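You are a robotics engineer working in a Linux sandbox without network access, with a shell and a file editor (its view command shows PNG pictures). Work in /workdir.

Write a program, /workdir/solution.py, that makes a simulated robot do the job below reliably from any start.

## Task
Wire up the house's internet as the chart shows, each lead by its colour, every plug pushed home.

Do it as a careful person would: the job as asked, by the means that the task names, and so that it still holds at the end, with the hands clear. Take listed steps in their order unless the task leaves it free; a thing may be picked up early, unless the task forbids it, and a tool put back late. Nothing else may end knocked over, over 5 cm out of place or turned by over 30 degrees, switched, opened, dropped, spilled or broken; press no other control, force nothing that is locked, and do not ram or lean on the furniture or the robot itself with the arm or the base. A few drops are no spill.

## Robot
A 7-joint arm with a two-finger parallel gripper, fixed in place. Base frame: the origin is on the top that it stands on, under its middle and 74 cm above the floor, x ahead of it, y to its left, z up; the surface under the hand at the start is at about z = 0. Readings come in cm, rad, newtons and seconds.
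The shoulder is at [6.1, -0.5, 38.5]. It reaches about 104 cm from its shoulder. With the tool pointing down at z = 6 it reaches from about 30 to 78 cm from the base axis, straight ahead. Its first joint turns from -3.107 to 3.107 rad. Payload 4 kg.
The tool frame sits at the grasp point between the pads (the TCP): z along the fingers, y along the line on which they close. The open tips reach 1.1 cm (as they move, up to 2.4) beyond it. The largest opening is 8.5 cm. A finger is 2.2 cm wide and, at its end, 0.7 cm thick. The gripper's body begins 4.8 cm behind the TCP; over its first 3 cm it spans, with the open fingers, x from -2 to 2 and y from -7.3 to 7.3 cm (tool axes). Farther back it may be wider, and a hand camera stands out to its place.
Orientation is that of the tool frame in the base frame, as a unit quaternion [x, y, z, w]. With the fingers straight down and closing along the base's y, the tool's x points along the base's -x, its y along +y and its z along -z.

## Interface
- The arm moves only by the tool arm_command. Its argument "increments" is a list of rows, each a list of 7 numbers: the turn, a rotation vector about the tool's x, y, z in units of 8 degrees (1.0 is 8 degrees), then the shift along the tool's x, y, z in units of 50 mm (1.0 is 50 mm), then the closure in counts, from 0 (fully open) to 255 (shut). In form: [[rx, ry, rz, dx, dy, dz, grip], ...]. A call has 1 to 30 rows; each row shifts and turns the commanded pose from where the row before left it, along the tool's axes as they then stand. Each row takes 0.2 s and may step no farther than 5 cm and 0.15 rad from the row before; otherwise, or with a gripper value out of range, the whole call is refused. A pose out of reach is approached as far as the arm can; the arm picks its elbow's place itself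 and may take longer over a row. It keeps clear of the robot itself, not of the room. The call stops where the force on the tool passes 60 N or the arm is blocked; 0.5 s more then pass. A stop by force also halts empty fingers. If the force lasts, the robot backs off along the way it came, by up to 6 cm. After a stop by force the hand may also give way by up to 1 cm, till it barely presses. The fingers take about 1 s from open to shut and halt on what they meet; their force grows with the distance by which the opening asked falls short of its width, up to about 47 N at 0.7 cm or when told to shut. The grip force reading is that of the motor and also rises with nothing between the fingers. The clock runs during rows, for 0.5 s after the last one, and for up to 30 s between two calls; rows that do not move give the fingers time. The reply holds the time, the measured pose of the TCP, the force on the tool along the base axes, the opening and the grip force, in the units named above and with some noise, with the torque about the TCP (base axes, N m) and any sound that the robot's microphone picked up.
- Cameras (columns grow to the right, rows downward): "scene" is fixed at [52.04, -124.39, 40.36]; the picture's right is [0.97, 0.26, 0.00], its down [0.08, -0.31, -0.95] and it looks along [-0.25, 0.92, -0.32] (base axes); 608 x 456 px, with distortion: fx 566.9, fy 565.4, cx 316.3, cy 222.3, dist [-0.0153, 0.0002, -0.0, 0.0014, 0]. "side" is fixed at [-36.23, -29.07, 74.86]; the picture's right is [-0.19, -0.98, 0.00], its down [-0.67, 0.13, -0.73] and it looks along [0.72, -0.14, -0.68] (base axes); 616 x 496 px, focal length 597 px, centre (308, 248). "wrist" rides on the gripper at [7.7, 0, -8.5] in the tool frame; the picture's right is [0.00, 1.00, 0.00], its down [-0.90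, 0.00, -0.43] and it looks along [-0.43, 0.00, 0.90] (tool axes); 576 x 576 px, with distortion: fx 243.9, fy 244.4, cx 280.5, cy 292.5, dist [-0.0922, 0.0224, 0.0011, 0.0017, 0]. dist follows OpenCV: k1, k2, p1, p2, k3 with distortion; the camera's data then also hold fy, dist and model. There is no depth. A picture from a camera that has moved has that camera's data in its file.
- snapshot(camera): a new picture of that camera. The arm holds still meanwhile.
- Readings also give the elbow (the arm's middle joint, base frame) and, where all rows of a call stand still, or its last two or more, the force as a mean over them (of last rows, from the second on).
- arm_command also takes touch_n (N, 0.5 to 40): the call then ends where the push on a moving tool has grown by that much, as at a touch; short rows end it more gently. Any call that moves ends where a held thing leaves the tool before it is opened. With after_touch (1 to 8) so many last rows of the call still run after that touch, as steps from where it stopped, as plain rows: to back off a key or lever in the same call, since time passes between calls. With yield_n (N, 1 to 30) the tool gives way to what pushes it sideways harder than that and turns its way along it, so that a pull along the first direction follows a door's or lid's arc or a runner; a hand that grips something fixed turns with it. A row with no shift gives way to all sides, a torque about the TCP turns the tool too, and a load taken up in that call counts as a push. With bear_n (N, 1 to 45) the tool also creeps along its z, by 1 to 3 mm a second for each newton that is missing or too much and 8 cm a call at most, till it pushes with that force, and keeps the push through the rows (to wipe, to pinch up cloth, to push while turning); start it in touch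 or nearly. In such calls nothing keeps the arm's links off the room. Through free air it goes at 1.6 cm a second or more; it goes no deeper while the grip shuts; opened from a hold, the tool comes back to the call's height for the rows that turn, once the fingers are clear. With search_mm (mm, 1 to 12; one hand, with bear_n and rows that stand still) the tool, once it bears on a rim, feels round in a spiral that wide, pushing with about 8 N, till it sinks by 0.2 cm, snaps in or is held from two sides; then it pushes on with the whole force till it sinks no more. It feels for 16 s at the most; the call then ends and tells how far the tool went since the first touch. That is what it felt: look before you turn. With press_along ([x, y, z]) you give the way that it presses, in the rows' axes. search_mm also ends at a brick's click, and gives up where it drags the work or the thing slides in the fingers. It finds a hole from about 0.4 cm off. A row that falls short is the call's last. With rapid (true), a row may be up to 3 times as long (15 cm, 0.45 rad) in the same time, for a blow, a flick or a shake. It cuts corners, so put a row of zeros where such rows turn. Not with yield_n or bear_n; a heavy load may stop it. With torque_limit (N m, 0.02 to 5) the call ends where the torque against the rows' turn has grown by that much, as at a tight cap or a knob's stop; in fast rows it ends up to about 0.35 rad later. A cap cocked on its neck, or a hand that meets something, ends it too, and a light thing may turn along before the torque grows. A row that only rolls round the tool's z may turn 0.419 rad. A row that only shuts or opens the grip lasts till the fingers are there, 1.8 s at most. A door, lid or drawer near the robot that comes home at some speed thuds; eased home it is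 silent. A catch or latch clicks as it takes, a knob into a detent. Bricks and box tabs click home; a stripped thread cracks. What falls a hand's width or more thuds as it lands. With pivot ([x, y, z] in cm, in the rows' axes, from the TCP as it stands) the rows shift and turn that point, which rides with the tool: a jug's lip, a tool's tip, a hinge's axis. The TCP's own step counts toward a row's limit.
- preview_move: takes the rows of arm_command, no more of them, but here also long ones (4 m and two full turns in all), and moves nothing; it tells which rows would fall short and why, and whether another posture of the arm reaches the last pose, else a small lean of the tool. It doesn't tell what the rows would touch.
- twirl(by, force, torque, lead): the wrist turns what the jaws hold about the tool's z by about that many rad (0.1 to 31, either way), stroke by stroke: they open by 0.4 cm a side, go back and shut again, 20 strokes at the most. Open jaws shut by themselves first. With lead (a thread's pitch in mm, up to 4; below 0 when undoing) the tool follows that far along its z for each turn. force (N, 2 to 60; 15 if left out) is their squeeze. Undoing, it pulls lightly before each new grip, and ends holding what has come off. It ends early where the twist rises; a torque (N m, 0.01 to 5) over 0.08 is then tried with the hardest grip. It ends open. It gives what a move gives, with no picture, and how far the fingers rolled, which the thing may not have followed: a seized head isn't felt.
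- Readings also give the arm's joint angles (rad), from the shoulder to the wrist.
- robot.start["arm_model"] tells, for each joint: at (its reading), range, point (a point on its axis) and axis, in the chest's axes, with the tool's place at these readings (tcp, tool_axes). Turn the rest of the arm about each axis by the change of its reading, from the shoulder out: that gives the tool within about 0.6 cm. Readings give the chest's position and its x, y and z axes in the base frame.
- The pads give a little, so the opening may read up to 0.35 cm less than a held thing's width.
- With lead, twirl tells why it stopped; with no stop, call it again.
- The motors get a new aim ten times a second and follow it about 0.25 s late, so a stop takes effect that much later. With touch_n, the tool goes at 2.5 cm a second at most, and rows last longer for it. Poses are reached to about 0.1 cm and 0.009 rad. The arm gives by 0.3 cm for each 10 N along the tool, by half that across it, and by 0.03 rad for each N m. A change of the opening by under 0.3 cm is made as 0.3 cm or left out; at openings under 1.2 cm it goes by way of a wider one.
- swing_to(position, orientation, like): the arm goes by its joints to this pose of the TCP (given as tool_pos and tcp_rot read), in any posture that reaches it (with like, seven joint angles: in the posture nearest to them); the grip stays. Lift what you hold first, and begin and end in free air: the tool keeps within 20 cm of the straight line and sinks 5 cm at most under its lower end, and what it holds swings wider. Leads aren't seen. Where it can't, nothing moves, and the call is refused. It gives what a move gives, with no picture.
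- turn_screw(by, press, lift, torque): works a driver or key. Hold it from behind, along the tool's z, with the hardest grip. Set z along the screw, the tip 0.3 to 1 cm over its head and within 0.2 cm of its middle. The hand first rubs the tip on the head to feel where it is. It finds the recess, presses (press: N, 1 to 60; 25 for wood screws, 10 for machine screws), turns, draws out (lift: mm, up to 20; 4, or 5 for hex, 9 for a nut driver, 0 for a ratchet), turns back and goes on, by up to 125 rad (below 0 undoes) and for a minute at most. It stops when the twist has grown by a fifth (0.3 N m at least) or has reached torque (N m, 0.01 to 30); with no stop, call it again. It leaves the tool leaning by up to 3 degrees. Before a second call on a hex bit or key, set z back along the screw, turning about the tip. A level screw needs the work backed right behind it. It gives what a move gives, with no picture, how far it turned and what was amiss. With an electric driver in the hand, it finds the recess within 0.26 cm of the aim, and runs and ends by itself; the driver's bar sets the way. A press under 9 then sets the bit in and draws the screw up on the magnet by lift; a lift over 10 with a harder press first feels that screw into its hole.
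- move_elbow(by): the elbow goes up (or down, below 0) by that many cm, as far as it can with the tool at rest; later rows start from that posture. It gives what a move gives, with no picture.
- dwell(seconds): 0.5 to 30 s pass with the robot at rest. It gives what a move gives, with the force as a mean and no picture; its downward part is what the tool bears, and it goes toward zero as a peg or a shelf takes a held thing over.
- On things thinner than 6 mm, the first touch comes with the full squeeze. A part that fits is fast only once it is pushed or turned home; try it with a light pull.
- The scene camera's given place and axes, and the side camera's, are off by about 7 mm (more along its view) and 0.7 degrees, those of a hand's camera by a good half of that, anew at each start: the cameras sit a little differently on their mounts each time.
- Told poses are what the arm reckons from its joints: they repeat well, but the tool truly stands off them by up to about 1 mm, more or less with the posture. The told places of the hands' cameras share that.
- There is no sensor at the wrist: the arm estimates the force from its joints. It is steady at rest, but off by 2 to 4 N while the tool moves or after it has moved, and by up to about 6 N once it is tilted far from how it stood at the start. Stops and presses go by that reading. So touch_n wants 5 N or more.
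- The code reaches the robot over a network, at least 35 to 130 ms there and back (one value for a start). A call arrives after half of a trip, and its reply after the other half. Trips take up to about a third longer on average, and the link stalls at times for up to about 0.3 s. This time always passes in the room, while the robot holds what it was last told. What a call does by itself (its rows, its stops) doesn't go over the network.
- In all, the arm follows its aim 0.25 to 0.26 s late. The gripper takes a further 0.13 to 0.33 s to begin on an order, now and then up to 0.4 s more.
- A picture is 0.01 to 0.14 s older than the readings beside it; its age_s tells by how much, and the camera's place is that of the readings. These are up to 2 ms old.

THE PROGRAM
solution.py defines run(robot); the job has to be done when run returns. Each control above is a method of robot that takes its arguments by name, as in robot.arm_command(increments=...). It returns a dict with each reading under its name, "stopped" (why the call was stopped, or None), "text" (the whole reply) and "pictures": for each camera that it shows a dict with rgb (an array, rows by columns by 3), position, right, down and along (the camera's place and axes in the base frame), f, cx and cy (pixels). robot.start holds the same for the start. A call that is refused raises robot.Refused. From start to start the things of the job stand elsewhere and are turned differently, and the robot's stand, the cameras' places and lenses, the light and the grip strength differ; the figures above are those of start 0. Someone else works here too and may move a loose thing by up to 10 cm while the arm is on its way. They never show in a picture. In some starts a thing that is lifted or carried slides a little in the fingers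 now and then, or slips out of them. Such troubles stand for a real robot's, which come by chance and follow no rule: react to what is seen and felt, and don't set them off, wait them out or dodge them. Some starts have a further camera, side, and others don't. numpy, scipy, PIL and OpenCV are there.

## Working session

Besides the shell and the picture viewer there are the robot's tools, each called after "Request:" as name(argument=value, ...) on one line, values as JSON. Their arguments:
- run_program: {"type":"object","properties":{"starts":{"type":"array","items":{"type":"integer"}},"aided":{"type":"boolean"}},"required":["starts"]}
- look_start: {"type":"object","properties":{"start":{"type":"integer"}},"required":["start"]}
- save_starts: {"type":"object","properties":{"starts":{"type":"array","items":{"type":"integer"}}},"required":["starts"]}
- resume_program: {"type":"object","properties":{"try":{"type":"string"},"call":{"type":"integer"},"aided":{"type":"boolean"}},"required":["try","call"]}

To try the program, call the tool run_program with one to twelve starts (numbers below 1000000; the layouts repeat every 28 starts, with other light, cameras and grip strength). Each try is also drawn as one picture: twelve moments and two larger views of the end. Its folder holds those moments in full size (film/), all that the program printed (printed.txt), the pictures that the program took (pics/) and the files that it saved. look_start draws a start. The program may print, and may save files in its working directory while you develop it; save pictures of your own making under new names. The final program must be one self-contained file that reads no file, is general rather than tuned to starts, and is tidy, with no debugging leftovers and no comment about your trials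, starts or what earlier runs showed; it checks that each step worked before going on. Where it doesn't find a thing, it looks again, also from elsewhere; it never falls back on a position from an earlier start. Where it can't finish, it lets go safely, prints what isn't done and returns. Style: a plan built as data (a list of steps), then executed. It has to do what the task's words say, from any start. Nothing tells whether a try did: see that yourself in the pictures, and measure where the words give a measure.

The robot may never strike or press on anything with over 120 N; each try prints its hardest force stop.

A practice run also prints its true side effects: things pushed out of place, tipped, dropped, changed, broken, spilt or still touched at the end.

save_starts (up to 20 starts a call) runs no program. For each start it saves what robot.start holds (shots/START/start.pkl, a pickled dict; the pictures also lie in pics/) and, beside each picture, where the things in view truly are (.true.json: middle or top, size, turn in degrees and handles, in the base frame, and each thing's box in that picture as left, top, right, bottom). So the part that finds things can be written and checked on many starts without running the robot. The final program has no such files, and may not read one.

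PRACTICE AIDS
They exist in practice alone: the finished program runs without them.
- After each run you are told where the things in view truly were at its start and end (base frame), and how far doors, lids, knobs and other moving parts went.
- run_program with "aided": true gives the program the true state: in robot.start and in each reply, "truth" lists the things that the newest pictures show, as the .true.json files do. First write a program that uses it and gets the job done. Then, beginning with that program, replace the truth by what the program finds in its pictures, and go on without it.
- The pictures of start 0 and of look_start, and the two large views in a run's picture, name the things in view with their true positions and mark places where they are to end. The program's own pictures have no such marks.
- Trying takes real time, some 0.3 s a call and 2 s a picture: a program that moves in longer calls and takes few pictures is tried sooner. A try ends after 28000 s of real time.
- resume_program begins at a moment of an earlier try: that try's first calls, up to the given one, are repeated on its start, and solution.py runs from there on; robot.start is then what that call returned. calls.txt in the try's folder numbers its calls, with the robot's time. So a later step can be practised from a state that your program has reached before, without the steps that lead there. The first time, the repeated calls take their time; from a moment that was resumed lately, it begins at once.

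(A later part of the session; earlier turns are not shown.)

```bash
cd /workdir && cat src/p8_work.py
```

```text
# ------------------------------------------------------------------ doing the work

CARRY_Z = 7.0                   # of a carried plug: above the plugs and cables in place
SNAG_FORCE = 10.0
PUSH_FORCES = (38.0, 44.0, 50.0, 50.0)      # the most for the first push and for each further one
HARD_PUSH = 25.0
ROCKING = [(0, 0, 1), (0, 0, -1), (0, 1, 0), (0, -1, 0)]        # axes, in the plug's own
# How far a plug may seem to stand out: if it was heard to snap home, and if not.
SNAPPED_GAP, FLUSH_GAP = 0.22, 0.08
ATTEMPTS = 8
# A plug may sit askew in the fingers: how far to the left and up its nose may be.
PROBES = {"body": [(0, 0), (0, -0.28), (0, 0.28), (-0.16, 0), (0.16, 0), (0, 0.56), (0, -0.56)],
          "boot": [(0, 0), (0.21, 0.08), (-0.21, 0.08), (0, 0.24), (0, -0.24), (0.3, -0.14), (-0.3, -0.14),
                   (0, 0.48), (0, -0.5)]}
TWISTS = (2, 4, 6, 9, 3, -3, -6, -9)        # about a plug's length
LIGHT_PUSH, ENTERED = 5.5, 0.4
NO_SLIDE = np.zeros(3)


class Electrician:
    """Takes up plugs, and lays them aside or pushes them home."""

    def __init__(self, robot):
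        self.robot = robot  # DEV
        self.arm = Arm(robot)
        self.setbacks = (Trouble, robot.Refused, *MISREADINGS)
        self.site = self.lookout = None
        self.chart = {}         # colour: the lead's left and right socket
        self.seated = {}        # socket: colour
        self.snapped = set()    # sockets
        self.inspected = False
        self.held = None        # the plug's pose in the tool frame
        self.tried = []         # grips used on the plug in work
        self.pulls = []         # directions in which it was drawn by its cable
        self.spots = []         # places where it was laid down
        self.blocked = []       # places that the fingers could not get down to

    # -- taking a plug

    def inserting_grips(self, socket, roll=0.0):
        """The grips with which the hand can push a plug that lies so rolled into this socket."""
        seat = self.site.seat(socket)
        return [grip for grip in GRIPS if grip.inserts and all(
            self.site.admits(grip.setting(plug, roll), grip.width + 0.6)
            for plug in (seat, seat.shifted(3.5 * UP - 2.0 * seat.frame[:, 0])))]

    def slides(self, plug, clutter):
        """Low moves that get a plug out from under other cables, with their costs."""
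        cover = clutter.over(plug)
        options = [(3.0 * cover, NO_SLIDE)]
        if cover > 0.08:
            for slide in [reach * heading(yaw) for reach in (2.0, 3.5, 5.0, 7.0) for yaw in range(0, 360, 30)]:
                there = plug.shifted(slide)
                if self.site.inward(there.points(NOSE_SHAPE)).max() < -0.5:
                    options.append((0.1 + 0.04 * np.linalg.norm(slide) + 3.0 * clutter.over(there)
                                    + 0.5 * clutter.against(there @ GRIPS[0].hand, GRIPS[0]), slide + 0.2 * UP))
        log("  cover", cover) if cover > 0.05 else None  # DEV
        return sorted(options, key=lambda option: option[0])[:20]

    def choose_grip(self, end, opening, clutter, wanted):
        """The best grip on a lead as it lies, if possible one of those wanted, and a low move to make first."""
        plug, grips = end.plug, []
        pinned = self.lookout.pinned_length(end) if len(self.tried) < 4 else 0.0
        log("  pinned", pinned) if pinned else None  # DEV
        for grip in (GRIPS if end.shows else []) + cable_grips(plug, clutter.cable):
            hand = plug @ grip.hand
            if self.site.admits(hand, grip.opening) and (grip.part != "body" or grip.opening > opening):
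                cost = (grip.cost + 4.0 * clutter.against(hand, grip) + 1.6 * (grip not in wanted)
                        + 1.5 * (self.site.inward(hand.place) > -0.5)
                        + 6.0 * (np.linalg.norm(grip.hand.place[:2]) < pinned)
                        + sum(1.5 * (np.linalg.norm((hand.place - place)[:2]) < 1.1) for place in self.blocked)
                        + sum(0.5 * (earlier is grip) + 0.25 * (earlier.part == grip.part) for earlier in self.tried))
                grips.append((cost, grip))
        slides, options = self.slides(plug, clutter), []
        for cost, grip in sorted(grips, key=lambda option: option[0])[:25]:
            hand = plug @ grip.hand
            for extra, slide in [(0.0, NO_SLIDE)] if grip.part == "cable" else slides:
                if slide.any():
                    if not self.site.admits(hand.shifted(slide), grip.opening):
                        continue
                    extra += 0.8 * max(clutter.against(hand.shifted(share * slide), grip) for share in (0.35, 0.7, 1))
                options.append((cost + extra, grip, slide))
        refused = []
        for cost, grip, slide in sorted(options, key=lambda option: option[0]):
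            if grip not in refused and len(refused) < 12:
                hand = plug @ grip.hand
                way = self.lookout.route(drawn_in(hand.shifted(-5.5 * hand.frame[:, 2]))) + [hand]
                if grip in wanted:
                    way += self.carry_route(hand, grip.setting(self.site.seat(end.socket), end.roll))
                if self.arm.can_follow(*way):
                    log("  grip", GRIPS.index(grip) if grip in GRIPS else np.round(grip.hand.place[:2], 1), grip.part, "in" if grip in wanted else "SHIFT", "cost", cost, "way", clutter.against(hand, grip), "slide %s" % np.round(slide @ self.site.pose.frame, 1)[:2] if slide.any() else "", "refused %d" % len(refused) if refused else "")  # DEV
                    return grip, slide
                refused.append(grip)
        raise Trouble("the plug lies out of the hand's reach")

    def take(self, colour, plug, grip):
        """Close the fingers on a lead, after a last look that it still lies there."""
        arm, hand = self.arm, plug @ grip.hand
        above = drawn_in(hand.shifted(-5.5 * hand.frame[:, 2]))
        arm.grip = grip_for(grip.opening)
        arm.move(*self.lookout.route(above))
        arm.move(above, within=0.08)
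        if grip.part != "cable":
            found, share = fit_plug([self.lookout.sight()], colour, plug, (1.0, 1.0, 0.01, 1, 1, 10))
            if share < 0.45 or np.any(np.abs(plug.local(found.place)) > (0.9, 0.5, 1.0)):
                log("  moved?", share, plug.local(found.place))  # DEV
                raise Trouble("the plug has been moved")
        arm.aim = arm.pose
        if not arm.steer(hand, step=0.5, touch_n=10) and np.linalg.norm(arm.pose.place - hand.place) > 0.35:
            self.blocked.append(hand.place)
            raise Trouble("the fingers met something on their way down")
        arm.set_jaws(SHUT)
        log("  took", arm.width) if abs(arm.width - grip.width) > 0.08 else None  # DEV
        if arm.width < 0.2:
            raise Trouble("the fingers closed on nothing")
        if arm.width > max(grip.width, PLUG_WIDTH * (grip.part == "nose")) + (0.15 if grip.inserts else 0.3):
            raise Trouble("the fingers closed on more than the plug")
        if grip.part == "body":
            self.held = Pose((arm.pose.inverse() @ plug).place * [1, 0, 1], grip.hand.frame.T)
        elif grip.part != "cable":
            self.held = arm.pose.inverse() @ plug

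    def carry_route(self, start, goal):
        """Up, back from the devices, across, and forward to above a goal."""
        lift = max(start.place[2], goal.place[2] + CARRY_Z - SOCKET_Z)
        inward = self.site.pose.frame[:, 1]

        def backed(hand):
            return hand.at_height(lift).shifted(-max(0.0, self.site.inward(hand.place) + 7.0) * inward)

        over = goal.at_height(lift).shifted(-2.0 * inward)
        return [drawn_in(pose) for pose in (backed(start), *between(backed(start), backed(over), 8.0), over)]

    def carry(self, *goals, within=0.5):
        """Move what is held, with a little more force against a snag for each earlier attempt."""
        width = self.arm.width
        self.arm.move(*goals, step=1.5, within=within, touch_n=SNAG_FORCE + 2 * min(len(self.tried), 5))
        if self.arm.width < width - 0.3:
            raise Trouble("the plug slipped out of the fingers")

    def let_go(self):
        """Open the fingers as far as there is room, draw them off, and make sure that nothing stays between."""
        arm = self.arm
        arm.steer(arm.pose, step=1.0)
        roomy = self.site.inward(arm.pose.place) < -7.0 and arm.pose.points(hand_outline(3.8))[:, 2].min() > 0.1
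        arm.set_jaws(grip_for(3.8 if roomy else max(arm.width + 0.7, 1.6)))
        self.held = None
        away = arm.pose.shifted(-2.5 * arm.pose.frame[:, 2])
        arm.move(drawn_in(away), drawn_in(away.at_height(max(away.place[2], 7.5))), step=1.5, within=1.0)
        arm.set_jaws(grip_for(5.5 if self.site.admits(arm.pose, 5.5, 0.5) else 3.8))
        arm.move(drawn_in(arm.pose.at_height(max(arm.pose.place[2], 13.0))), step=1.5, within=1.0)
        arm.set_jaws(grip_for(2.7))

    def lower(self, hand=None):
        """Let what is held down till it rests, at this pose or straight below, and let go."""
        arm = self.arm
        hand = hand or arm.pose.shifted((0.4 - arm.pose.points(hand_outline(2.4))[:, 2].min()) * UP)
        arm.aim = arm.pose
        arm.steer(drawn_in(hand), step=0.5, touch_n=7)
        self.let_go()

    # -- moving a plug to a better place

    def spot_costs(self, end, cable, spots, ways):
        """For poses of a plug on the table, how bad each is for taking it up again and for the cables to come."""
        places = np.array([spot.place for spot in spots])
        along, inward = self.site.along(places), self.site.inward(places)
        turned = np.abs([wrap(yaw_of(spot.frame[:, 0]) - self.site.yaw) for spot in spots])
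        slack = 24.0 if len(self.lookout.empty_sockets(end.colour)) == 2 else 30.0
        excesses = [(0.15, inward + 11), (0.1, -21 - inward), (0.5, -24 - inward), (0.02, turned - 25),
                    (0.2, np.linalg.norm(places - end.mate, axis=1) - slack),
                    (0.3, 5 - end.side * (along - self.site.along(end.mate)))]
        excesses += [(0.5, [self.site.intrusion(way, spot) + 2.0 for spot in spots]) for way in ways]
        return (12 * self.lookout.crowding(end, cable, spots)
                + 0.01 * np.linalg.norm(places - self.site.seat(end.socket).place, axis=1)
                + sum(weight * np.clip(excess, 0, None) for weight, excess in excesses))

    def is_handy(self, spot, grips):
        """Whether a plug that lies so can be taken with one of these grips."""
        return any(within_reach(spot @ grip.hand, 2.0) and self.site.admits(spot @ grip.hand, grip.opening, 0.5)
                   for grip in grips)

    def put_down(self, end, cable, ways=(), roll=0.0):
        """Lay the held plug on a free place near by, turned to face the devices; roll turns it about its length."""
        site, arm = self.site, self.arm
        plug, grip = arm.pose @ self.held, self.held.inverse()
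        facing = wrap(yaw_of(plug.frame[:, 0]) - site.yaw)
        yaws = [-25, 0, 25, *(np.sign(facing) * yaw for yaw in (50, 75, 100, 125) if yaw < abs(facing))]
        spots = [Pose(site.pose.points([site.along(plug.place) + step, inward, PLUG_HEIGHT / 2]),
                      level_frame(site.yaw + yaw))
                 for step, inward, yaw in lattice(np.arange(-24, 24.1, 1.5), np.arange(-25.5, -7, 1.5), yaws)]
        costs = self.spot_costs(end, cable, spots, ways) + [
            0.05 * np.linalg.norm(spot.place - plug.place) + angle_between(spot.frame, plug.frame) / 200
            + sum(max(0, 1 - np.linalg.norm(spot.place - place) / 7) for place in self.spots) for spot in spots]

        def options():
            grips = self.inserting_grips(end.socket)
            for i in np.argsort(costs):
                hand = spots[i] @ rolled(roll) @ grip
                hand = hand.shifted(max(0.1, 0.1 - hand.points(hand_outline(arm.width + 1.5))[:, 2].min()) * UP)
                if (within_reach(hand, 1.0) and site.admits(hand, 2.4, 0.5)
                        and abs(site.turn_of(hand) - site.turn_of(arm.pose)) < 160):
                    yield costs[i] + 1.5 * (not self.is_handy(spots[i], grips)), hand

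        for cost, hand in sorted(islice(options(), 200), key=lambda option: option[0])[:40:4]:
            way = self.carry_route(arm.pose, hand.shifted(2.0 * site.pose.frame[:, 1] + 1.5 * UP))
            if arm.can_follow(*way, hand):
                log("  spot", site.pose.local((hand @ self.held).place)[:2].round(1), round(wrap(yaw_of((hand @ self.held).frame[:, 0]) - site.yaw)), "c", cost)  # DEV
                self.spots.append((hand @ self.held).place)
                self.carry(*way)
                self.lower(hand)
                return
        raise Trouble("there is no free place for the plug")

    def tug(self, end, cable, ways):
        """Draw a plug to a better place by its cable, which the fingers hold."""
        hand, plug = self.arm.pose, end.plug
        rope = (hand.place - plug.place) * [1, 1, 0]
        goals, spots = [], []
        for pull in [reach * heading(yaw_of(rope) + bend) for reach in (5, 8, 11, 14) for bend in range(-75, 76, 15)]:
            trail = rope
            for _ in range(20):
                trail = np.linalg.norm(rope) * unit(trail + pull / 20)
            goal = Pose(hand.place + pull, turn(UP, wrap(yaw_of(trail) - yaw_of(rope))) @ hand.frame)
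            if self.site.admits(goal, 2.0, 2.0):
                goals.append(goal)
                spots.append(Pose(goal.place - trail, level_frame(yaw_of(-trail))).at_height(PLUG_HEIGHT / 2))
        if not goals:
            raise Trouble("there is no room to draw the plug out")
        grips = self.inserting_grips(end.socket)
        costs = self.spot_costs(end, cable, spots, ways) + [
            0.03 * np.linalg.norm(goal.place - hand.place) + 0.3 * max(0, 5 - np.linalg.norm(spot.place - plug.place))
            + 1.5 * (not self.is_handy(spot, grips)) + 0.2 * max(0, -28 - self.site.inward(goal.place))
            + sum(max(0, pull @ unit(goal.place - hand.place)) ** 8 for pull in self.pulls)
            + (1 - unit(rope) @ unit(goal.place - hand.place)) * (0.5 + len(self.pulls))
            for goal, spot in zip(goals, spots)]
        goal = goals[np.argmin(costs)]
        self.pulls.append(unit(goal.place - hand.place))
        log("  tug", ((goal.place - hand.place) @ self.site.pose.frame)[:2].round(), "to", self.site.pose.local(spots[np.argmin(costs)].place)[:2].round(), "c", costs.min())  # DEV
        self.carry(*(drawn_in(pose.at_height(max(hand.place[2], TIP + 2.0))) for pose in (hand, goal)))
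        self.lower()

    def recover(self, end):
        """After trouble: put down what is held, and lift the hand clear."""
        arm = self.arm
        arm.steer(arm.pose, step=1.0)
        if arm.grip != SHUT or arm.width < 0.2:
            self.let_go()
            return
        if self.held is not None:
            plug = arm.pose @ self.held
< truncated lines 252-287 >
        """Push the held plug in till it snaps home or sticks; how deep it got.

        touch is the hand's pose with the plug's nose at the socket's mouth.  The arm bends under
        load, which would wedge the plug, so each step turns the hand straight again and gives
        way to the sides.  A plug that goes hard is rocked.
        """
        arm, rocking = self.arm, cycle(ROCKING)
        nose = touch.local(seat.points([BODY_FRONT, 0, 0]))
        while True:
            load = (arm.force - idle) @ seat.frame
            step = np.r_[0.5, 0.03 * (load - np.clip(load, -1.5, 1.5))[1:]]
            spin = touch.frame @ arm.pose.frame.T
            if -load[0] > HARD_PUSH:
                step[0], spin = 0.25, turn(seat.frame @ next(rocking), 2.0) @ spin
            frame = spin @ arm.aim.frame
            arm.steer(Pose(arm.aim.points(nose) - frame @ nose + seat.frame @ step, frame), step=0.2)
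            depth, force = seat.local(arm.pose.points(nose))[0] - BODY_FRONT, (idle - arm.force) @ seat.frame[:, 0]
            trace("push", depth, (arm.force - idle) @ seat.frame, arm.width)  # DEV
            if (arm.heard_snap or arm.stopped or depth > 2.0
                    or force > np.interp(depth, (0.1, 0.45, 0.55), (10.0, 19.0, most))):
                log("  push", round(depth, 2), round(force), "snap" * arm.heard_snap) if not arm.heard_snap or most > 40 or force > 28 else None  # DEV
                return depth

    def insert(self, end, grip):
        """Bring the held plug to its socket, feel for the mouth, and push it in."""
        arm, seat = self.arm, self.site.seat(end.socket)
        inward, pivot = seat.frame[:, 0], self.held.local([0, 0, TIP - 0.4]) * [1, 0, 0]
        self.carry(*self.carry_route(arm.pose, seat @ self.held.inverse()), within=0.1)
        dev_held(self, end.colour)  # DEV
        arm.heard_snap = False
        for left, up in PROBES[grip.part]:
            spin = turn([0, -1, 0], np.degrees(up / (NOSE_END - pivot[0])))
            home = seat @ (self.held @ Pose(pivot - spin @ pivot + [0, left, 0], spin)).inverse()
            touch = home.shifted((BODY_FRONT - NOSE_END) * inward)
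            ready = touch.shifted(-0.6 * inward)
            if up and not self.site.admits(home, arm.width):
                continue
            self.carry(ready, within=0.04)
            idle = arm.force
            if grip.part == "boot":
                touch = self.feel_in(seat, touch)
            depth = self.push(seat, touch, PUSH_FORCES[0], idle) if touch else 0.0
            if depth > 0.5 or arm.heard_snap or arm.width < CABLE_WIDTH + 0.1:
                log("  probe", left, up) if left or up else None  # DEV
                self.release_in(end.socket, end.colour)
                if end.socket not in self.snapped:
                    self.secure(end.socket)
                return
            arm.steer(ready, step=0.4)
        raise Trouble("the plug does not go in")

    def release_in(self, socket, colour):
        self.seated[socket] = colour
        if self.arm.heard_snap:
            self.snapped.add(socket)
        self.let_go()

    def is_home(self, socket, gap):
        return gap is not None and gap <= (SNAPPED_GAP if socket in self.snapped else FLUSH_GAP)

    def find_in(self, socket):
        """How a plug sits in its socket; if it is not there, the socket counts as empty again."""
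        colour, seat = self.seated[socket], self.site.seat(socket)
        sights = self.lookout.close_sights(seat.place, CLOSE_DIRECTIONS[::2])
        gap = seat_gap(sights, colour, seat)
        log("  secure", gap, vs_truth(self.arm, colour, seat))  # DEV
        if gap is not None:
            straight = seat.shifted(-gap * seat.frame[:, 0])
            askew, share = fit_plug(sights, colour, straight, (1.0, 0.5, 0.5, 3, 10, 10))
            log("  askew?", share, straight.local(askew.place))  # DEV
            if share < 0.8 or np.linalg.norm(askew.place - straight.place) < 0.45:
                return straight
            if np.linalg.norm(straight.local(askew.place)[1:]) < 1.2:
                return askew
        del self.seated[socket]
        raise Trouble("the plug has not stayed in its socket")

    def secure(self, socket):
        """Take a new hold of a plug that is not known to be home, and push it again."""
        arm, colour, seat = self.arm, self.seated[socket], self.site.seat(socket)
        self.snapped.discard(socket)
        plug = self.find_in(socket)
        for most in PUSH_FORCES[1:]:
            grip = min((grip for grip in self.inserting_grips(socket) if grip.opening < 2.5),
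                       key=lambda grip: grip.cost + 2 * (not self.site.admits(plug @ grip.hand, grip.opening)))
            arm.heard_snap = False
            try:
                self.lookout.unwind(1.5)
                self.take(colour, plug, grip)
                arm.aim, self.held = arm.pose, None
                home = seat @ plug.inverse() @ arm.pose
                self.push(seat, home.shifted((BODY_FRONT - NOSE_END) * seat.frame[:, 0]), most, arm.force)
            except Trouble as trouble:
                print(f"{colour} lead: {trouble}")
                log("  TROUBLE in secure", str(trouble))  # DEV
            self.release_in(socket, colour)
            if socket in self.snapped:
                return
            plug = self.find_in(socket)
            offset = seat.local(plug.place)
            if self.is_home(socket, max(-offset[0], np.linalg.norm(offset[1:]))):
                return

    # -- one attempt on a loose end

    def work_on(self, end, ways):
        """Lay a plug outside these ways; with none, put it in its socket, or else where that can be done."""
        opening, clutter = self.lookout.examine(end)
        if np.all(np.abs(self.site.seat(end.socket).local(end.plug.place)) < (1.2, 0.4, 0.4)):
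            self.seated[end.socket] = end.colour
            self.secure(end.socket)
            return
        self.lookout.unwind(1.5)
        wanted = [] if ways else self.inserting_grips(end.socket, end.roll)
        grip, slide = self.choose_grip(end, opening, clutter, wanted)
        self.tried.append(grip)
        self.take(end.colour, end.plug, grip)
        if self.arm.width < CABLE_WIDTH + 0.1 or self.held is None:
            self.held = None
            self.tug(end, clutter.cable, ways)
            return
        if grip.part != "body":
            self.held = self.held @ rolled(end.roll)
        if slide.any():
            self.carry(self.arm.pose.shifted(slide))
        if grip.part == "body" and abs(self.arm.width - PLUG_HEIGHT) < 0.08:
            self.put_down(end, clutter.cable, ways, roll=50 * (-1) ** len(self.tried))
        elif grip in wanted and abs(self.arm.width - grip.width) < 0.1:
            self.insert(end, grip)
        else:
            self.put_down(end, clutter.cable, ways)

    def attempt(self, colour, pick, ways=()):
        """Work on the loose end that pick chooses from a lead's, and get over any trouble."""
        end = None
        log(colour, "t", round(self.robot.last["t"]), "snap", len(_REC["snaps"]), "call", self.robot.n, "ASIDE" * bool(ways))  # DEV
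        try:
            end = pick(self.lookout.loose_ends(colour))
            log("  for", end.socket[1])  # DEV
            self.inspected = False
            self.work_on(end, ways)
        except self.setbacks as trouble:
            print(f"{colour} lead: {trouble}")
            log("  TROUBLE", str(trouble)[:90], self.site.pose.local(self.arm.pose.place).round(1))  # DEV
            import traceback; isinstance(trouble, MISREADINGS) and log("FATAL?", traceback.format_exc())  # DEV
            with suppress(*self.setbacks):
                self.recover(end)
        self.lookout.overviews.clear()
        dump()  # DEV

    def start_afresh(self):
        self.tried, self.pulls, self.spots, self.blocked, self.lookout.phantoms = [], [], [], [], []

    # -- the steps of the plan

    def survey(self):
        """Measure the sockets, and see where each lead lies."""
        self.site = survey(self.arm)
        note("site", **fr_state(self.site, self.arm))  # DEV
        lookout = self.lookout = Lookout(self.arm, self.site)
        self.seated = lookout.seated
        for along in (28, 15, 2, -11, -24):
            lookout.overview(along)
        for colour in COLOURS:
            places = [plug.place for plug in lookout.plugs_in_view(colour, 0.5)[:2]]
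            if places:
                lookout.last_seen[colour] = self.site.along(np.mean(places, axis=0))

    def read_chart(self):
        self.chart = self.site.chart = self.lookout.read_chart()
        self.arm.move(*self.lookout.route(drawn_in(self.site.hand(5, -16, 28))), within=3.0)

    def make_way(self, colour, *sockets):
        """Lay aside the loose plugs that this lead would cover or fence in when it is in these sockets."""
        site, lookout = self.site, self.lookout
        if all(socket in self.seated for socket in sockets):
            return
        way = site.cable_way([socket for socket in site.chart[colour] if socket in sockets or socket in self.seated])
        moved = []
        self.start_afresh()
        while True:
            for along in np.linspace(way[:, 0].min() - 6, way[:, 0].max() + 6, 4):
                lookout.overview(along)
            found = [(site.intrusion(way, plug), name, plug) for name in COLOURS
                     if name != colour and moved.count(name) < 4
                     for plug in lookout.plugs_in_view(name, CLEAR_SCORE)[:len(lookout.empty_sockets(name))]]
            depth, name, plug = max(found, key=lambda find: find[0], default=(0.0, None, None))
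            if depth <= 0:
                return
            moved.append(name)
            lookout.last_seen[name] = site.along(plug.place)
            earlier = [other for other in COLOURS[:COLOURS.index(name)] if lookout.empty_sockets(other)]
            self.attempt(name, lambda ends: nearest_end(ends, plug.place),
                         [way] + [site.cable_way(site.chart[other]) for other in earlier])

    def uncross(self, colour, socket):
        """Lay a lead's other plug to its own side of this socket, so that the lead will not cross itself."""
        site = self.site
        seat, (other,) = site.seat(socket), set(site.chart[colour]) - {socket}
        self.start_afresh()
        for _ in range(3):
            if len(self.lookout.empty_sockets(colour)) < 2:
                return
            with suppress(Trouble):
                end = self.lookout.loose_ends(colour)[other]
                if end.side * (site.along(end.plug.place) - site.along(seat.place)) > 2.5:
                    return
                earlier = [site.chart[name] for name in COLOURS[:COLOURS.index(colour)]]
                self.attempt(colour, lambda ends: replace(ends[other], mate=seat.place),
                             [site.cable_way(sockets) for sockets in [[socket], *earlier]])

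    def unhook(self, colour, *sockets):
        """If another loose end is wound round a lead that is still free, lift it back over the lead's plug."""
        self.start_afresh()
        for _ in range(3):
            if len(self.lookout.empty_sockets(colour)) < 2:
                return
            end = self.lookout.loose_ends(colour)[sockets[0]]
            hook = self.lookout.hook_on(end)
            if not hook:
                return
            other, under = hook
            line = Pose(under, level_frame(yaw_of(end.plug.place - under)))
            side = 50 * np.sign(line.local(other.plug.place)[1])
            wrong_side = line.points([(50, 0, 0), (-50, 0, 0), (-50, side, 0), (50, side, 0)])
            self.attempt(other.colour, lambda ends: nearest_end(ends, other.plug.place),
                         [np.float32(self.site.pose.local(wrong_side)[:, :2])])

    def connect(self, colour, *sockets):
        """Plug a lead into these sockets, in this order if it can be done."""
        attempts = 0
        self.start_afresh()
        while attempts < ATTEMPTS and (empty := [socket for socket in sockets if socket not in self.seated]):
            socket = empty[attempts // 4 % len(empty)]
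            self.attempt(colour, lambda ends: ends[socket])
            attempts += 1
            if socket in self.seated:
                attempts = 0
                self.start_afresh()
                self.lookout.last_seen[colour] += np.clip(
                    self.site.along(self.site.seat(socket).place) - self.lookout.last_seen[colour], -8, 8)

    def inspect(self):
        """Look at every plug that should be in, and press home those that stand out."""
        if self.inspected:
            return
        self.inspected, sights, looked_at = True, [], None
        self.lookout.unwind(1.0)
        for socket in sorted(self.seated, key=lambda socket: self.site.along(self.site.seat(socket).place)):
            colour, seat = self.seated[socket], self.site.seat(socket)
            if not sights or np.linalg.norm(seat.place - looked_at) > 6.0:
                looked_at = seat.place + 3.0 * self.site.pose.frame[:, 0]
                sights = self.lookout.close_sights(looked_at, CLOSE_DIRECTIONS[::2])
            gap = seat_gap(sights, colour, seat)
            note("gap", colour=colour, socket=socket, n=len(sights))  # DEV
            log("  inspect", colour, socket[1], gap, vs_truth(self.arm, colour, seat))  # DEV
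            if not self.is_home(socket, gap):
                self.inspected, sights = False, []
                try:
                    self.secure(socket)
                except self.setbacks as trouble:
                    print(f"{colour} lead: {trouble}")
                    self.let_go()

    def mend(self):
        """If a plug was heard to come out, find out which, and put it back."""
        if self.arm.heard_pop:
            self.arm.heard_pop, before = False, dict(self.seated)
            self.inspect()
            for socket, colour in before.items():
                self.make_way(colour, socket)
                self.connect(colour, socket)

    def finish(self):
        """Leave the hand empty and high, and tell what is not done."""
        with suppress(*self.setbacks):
            if self.lookout:
                if self.arm.grip == SHUT:
                    self.lower()
                self.arm.move(*self.lookout.route(self.site.hand(5, -16, 27)), within=3.0)
                self.arm.look()  # DEV
        missing = [f"{colour} lead into {' '.join(socket)}" for colour, sockets in self.chart.items()
                   for socket in sockets if socket not in self.seated]
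        if not self.chart:
            print("Not done: none of the five leads is plugged in.")
        elif missing:
            print("Not done:", "; ".join(missing))
        elif not self.inspected:
            print("All ten plugs are in, but not all of them could be seen to be home.")
        else:
            print("All ten plugs are home.")
```

```bash
cd /workdir && sed -n 246,292p src/p8_work.py; cat src/p9_plan.py; cat src/p6_grips.py
```

```text
        arm.steer(arm.pose, step=1.0)
        if arm.grip != SHUT or arm.width < 0.2:
            self.let_go()
            return
        if self.held is not None:
            plug = arm.pose @ self.held
            back = np.clip(self.site.inward(plug.place) + 4.0, 0, 3.0)
            arm.steer(drawn_in(arm.pose.shifted(-back * self.site.pose.frame[:, 1])), step=0.5, touch_n=30)
            if back > 0 and plug.place[2] > 2.0:
                with suppress(Trouble):
                    self.put_down(end, np.zeros((0, 3)))
                    return
        self.lower()

    # -- pushing a plug home

    def feel_in(self, seat, touch):
        """Bring the nose into the socket's mouth with a light push, and twist it if it catches.

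        Gives the hand's pose at the mouth as it went in, or None.
        """
        arm, idle, inward = self.arm, self.arm.force, seat.frame[:, 0]
        nose = touch.local(seat.points([BODY_FRONT, 0, 0]))

        def depth():
            return seat.local(arm.pose.points(nose))[0] - BODY_FRONT

        while depth() < ENTERED and (idle - arm.force) @ inward < LIGHT_PUSH and not arm.stopped:
            arm.steer(arm.aim.shifted(0.4 * inward), step=0.2)
        pressed, caught, twisted = arm.aim, depth(), touch
        for twist in TWISTS:
            if depth() >= min(ENTERED, caught + 0.2):
                break
            spin = seat @ rolled(twist) @ seat.inverse()
            if self.site.admits(spin @ pressed, arm.width) and within_reach((spin @ touch).shifted(1.3 * inward)):
                twisted = spin @ touch
                arm.steer(spin @ pressed, step=0.5)
                trace("twist", twist, depth(), (arm.force - idle) @ seat.frame)  # DEV
        log("  felt", round(caught, 2), round(depth(), 2), round(angle_between(twisted.frame, touch.frame))) if caught < ENTERED else None  # DEV
        return twisted if depth() >= min(ENTERED, caught + 0.2) else None

    def push(self, seat, touch, most, idle):
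        """Push the held plug in till it snaps home or sticks; how deep it got.

        touch is the hand's pose with the plug's nose at the socket's mouth.  The arm bends under
        load, which would wedge the plug, so each step turns the hand straight again and gives
        way to the sides.  A plug that goes hard is rocked.
# ------------------------------------------------------------------ the plan

PREPARATION = [(Electrician.survey,), (Electrician.read_chart,)]
RIGHT_END_FIRST = ("grey", "green")
ANCHORED = ("yellow", "blue")


def build_plan(chart):
    """The steps that wire up a chart, each an action with its arguments.

    The right ends of two leads go in first, which keeps these from being dragged about.  A cable
    that lies under another one snags, so the way is cleared before each lead is laid.  The later
    rounds do only what the inspection has found amiss.
    """
    anchoring = [(action, colour, chart[colour][1]) for colour in ANCHORED
                 for action in (Electrician.uncross, Electrician.make_way, Electrician.connect)]
    wiring = []
    for colour in COLOURS:
        sockets = chart[colour][::-1] if colour in RIGHT_END_FIRST else chart[colour]
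        wiring += [(action, colour, *sockets)
                   for action in (Electrician.unhook, Electrician.make_way, Electrician.connect)]
        wiring.append((Electrician.mend,))
    return anchoring + 3 * [*wiring, (Electrician.inspect,)]


def perform(job, action, *arguments):
    """Carry out one step; False if it did not work."""
    try:
        action(job, *arguments)
    except job.setbacks as trouble:
        print(f"{action.__name__}: {trouble}")
        log("STEP FAILED", action.__name__, repr(trouble))  # DEV
        return False
    return True


def run(robot):
    robot = Spy(robot)  # DEV
    job = Electrician(robot)
    try:
        if all(perform(job, *step) for step in PREPARATION):
            for step in build_plan(job.chart):
                perform(job, *step)
    except Exception:  # DEV
        import traceback; log("FATAL", traceback.format_exc())  # DEV
    finally:
        job.finish()
        log("END seated", len(job.seated), "snapped", len(job.snapped), job.inspected, "t", robot.last["t"], "snaps", len(_REC["snaps"])); dump()  # DEV
# ------------------------------------------------------------------ choosing a grip

@dataclass(frozen=True, eq=False)
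class Grip:
    """A way to hold a lead: the hand's pose in its plug's axes, and the jaws' widths."""
    part: str
    hand: Pose
    width: float
    opening: float
    cost: float
    inserts: bool = False

    def setting(self, plug, roll):
        """The hand's pose that sets a plug here, if it lay rolled; fingers on its body have straightened it."""
        return plug @ rolled(0.0 if self.part == "body" else -roll) @ self.hand


def make_grip(part, width, opening, forward, tip_z, pitch=0.0, roll=0.0, yaw=0.0, cost=0.0, inserts=False, sink=0.0):
    """A grip with the fingertips so far forward and, with the plug lying flat, so high.

    With sink they reach that much lower, which suits only a plug that is off the table.
    """
    frame = hand_frame(yaw, pitch, roll)
    droop = 1.1 * abs(frame[2, 0]) + (opening / 2 + 0.7) * abs(frame[2, 1])
    rise = max(tip_z, droop + (0.12 if roll == 0 else -0.04)) - PLUG_HEIGHT / 2 - sink
    tips = np.array([forward, -rise * np.tan(np.radians(roll)) * np.cos(np.radians(yaw)), rise])
    return Grip(part, Pose(tips - TIP * frame[:, 2], frame), width, opening, cost, inserts)


def plug_grips():
    grips = []
    for opening, tight in ((2.7, 0.0), (2.1, 0.1)):
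        for pitch in (10, 20, 30, 38):
            for tip_z, high in ((0.4, 0.0), (0.58 + 1.1 * np.sin(np.radians(min(pitch, 20))), 0.05)):
                grips.append(make_grip("body", PLUG_WIDTH, opening, -0.45 + pitch / 150, tip_z, pitch,
                                       cost=tight + high + ((pitch - 10) / 40) ** 2, inserts=True))
    for roll in (0, 8, -8, 14, -14, 18, -18, -21, -23, -25):
        grips.append(make_grip("boot", BOOT_WIDTH, 1.9 if abs(roll) < 10 else 1.45, -2.75, 0.4, roll=roll,
                               cost=1.0 + (roll / 35) ** 2, inserts=True))
    for roll in (0, 14, -14, -18, -21, -23, -25, -27):
        grips.append(make_grip("boot", BOOT_WIDTH, 1.9, -2.75, 0.4, roll=roll,
                               cost=0.9 + (roll / 40) ** 2, inserts=True, sink=0.45))
    for yaw in (0, 180):
        for pitch in (0, 25, -20):
            lean = abs(pitch) / 100
            grips += [make_grip("body", PLUG_WIDTH, 2.4, forward, 0.7, pitch, yaw=yaw, cost=lean)
                      for forward in (-1.8, -0.3, 1.4)]
            grips.append(make_grip("nose", 1.17, 1.8, 2.5, 0.55, pitch, yaw=yaw, cost=0.3 + lean))
            grips.append(make_grip("boot", BOOT_WIDTH, 1.6, -2.8, 0.3, pitch, yaw=yaw, cost=0.2 + lean))
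        grips += [make_grip("boot", BOOT_WIDTH, 1.45, -2.75, 0.4, roll=roll, yaw=yaw, cost=0.5)
                  for roll in (-25, -15, 15, 25)]
    return grips


GRIPS = plug_grips()


def cable_grips(plug, cable):
    """Grips on the cable behind a plug."""
    grips = []
    for i in range(4, len(cable) - 2, 2):
        tips = np.r_[cable[i, :2], max(cable[i, 2] - 0.8, 0.08)]
        for yaw in yaw_of(cable[i - 2] - cable[i + 2]) + np.array([0, 180]):
            hand = Pose(tips + TIP * UP, hand_frame(yaw))
            grips.append(Grip("cable", plug.inverse() @ hand, CABLE_WIDTH, 1.8, 0.5 + 0.02 * i))
    return grips


class Clutter:
    """What pictures from several sides show of other cables and plugs round one plug."""

    def __init__(self, sights, colour, plug, seated):
        self.cable = trace_cable(sights, colour, plug)
        self.seated = seated
        self.layers = []
        for sight in sights:
            nose, body, boot = (ndimage.binary_dilation(hull_mask(sight.view, plug.points(shape)), iterations=2)
                                for shape in (NOSE_SHAPE, BODY_SHAPE, BOOT_SHAPE))
            hides_below = np.zeros(nose.shape, np.float32)
            for point, pixel in zip(self.cable, sight.view.project(self.cable).round().astype(int).tolist()):
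                cv2.circle(hides_below, pixel, 8, point[2] + 0.2, -1)
            hides_below[nose | body | boot] = plug.place[2] + 0.5
            foreign = {"grey": ~nose, colour: hides_below == 0}
            shown = np.dstack([sight.colour[name] * foreign.get(name, 1) for name in COLOURS])
            hides_below[shown.sum(axis=2) + nose * sight.colour["grey"] + sight.fingers + sight.pale > 0.55] = np.inf
            self.layers.append((sight.view, np.pad(shown, ((1, 1), (1, 1), (0, 0))),
                                np.pad(hides_below, 1, constant_values=np.inf)))

    def fill(self, points):
        """How surely each point lies in something: no picture sees past it, and two agree on its colour."""
        closed, votes = True, 0.0
        for view, shown, hides_below in self.layers:
            columns, rows = np.clip(view.project(points).round().astype(int) + 1, 0,
                                    np.array(hides_below.shape[::-1]) - 1).T
            closed = closed & (points[:, 2] < hides_below[rows, columns])
            votes = votes + shown[rows, columns]
        fill = closed * np.clip(votes.max(axis=1) - 0.8, 0, 1)
        for plug in self.seated:
            fill[np.all(np.abs(plug.local(points)) < [2.6, 0.9, 0.8], axis=1)] = 3.0
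        return fill

    def against(self, hand, grip):
        """About how many cables are in the way of the open fingers."""
        across = np.arange(0.1, grip.opening / 2 + 0.9, 0.2)
        local = lattice(np.linspace(-1.1, 1.1, 6), np.r_[-across, across], TIP - np.arange(0.3, 5.0, 0.25))
        weights = np.where(local[:, 2] < TIP - 1.3, 0.5, np.abs(local[:, 1]) > grip.width / 2)
        return float(weights @ self.fill(hand.points(local))) / 25

    def over(self, plug):
        """About how many cables lie or hang over a plug."""
        column = lattice(np.arange(-2.6, 2.8, 0.25), np.linspace(-1.0, 1.0, 7), np.arange(0.45, 4.5, 0.25))
        level = Pose(plug.place, level_frame(yaw_of(plug.frame[:, 0])))
        return float(self.fill(level.points(column)).sum()) / 100
```

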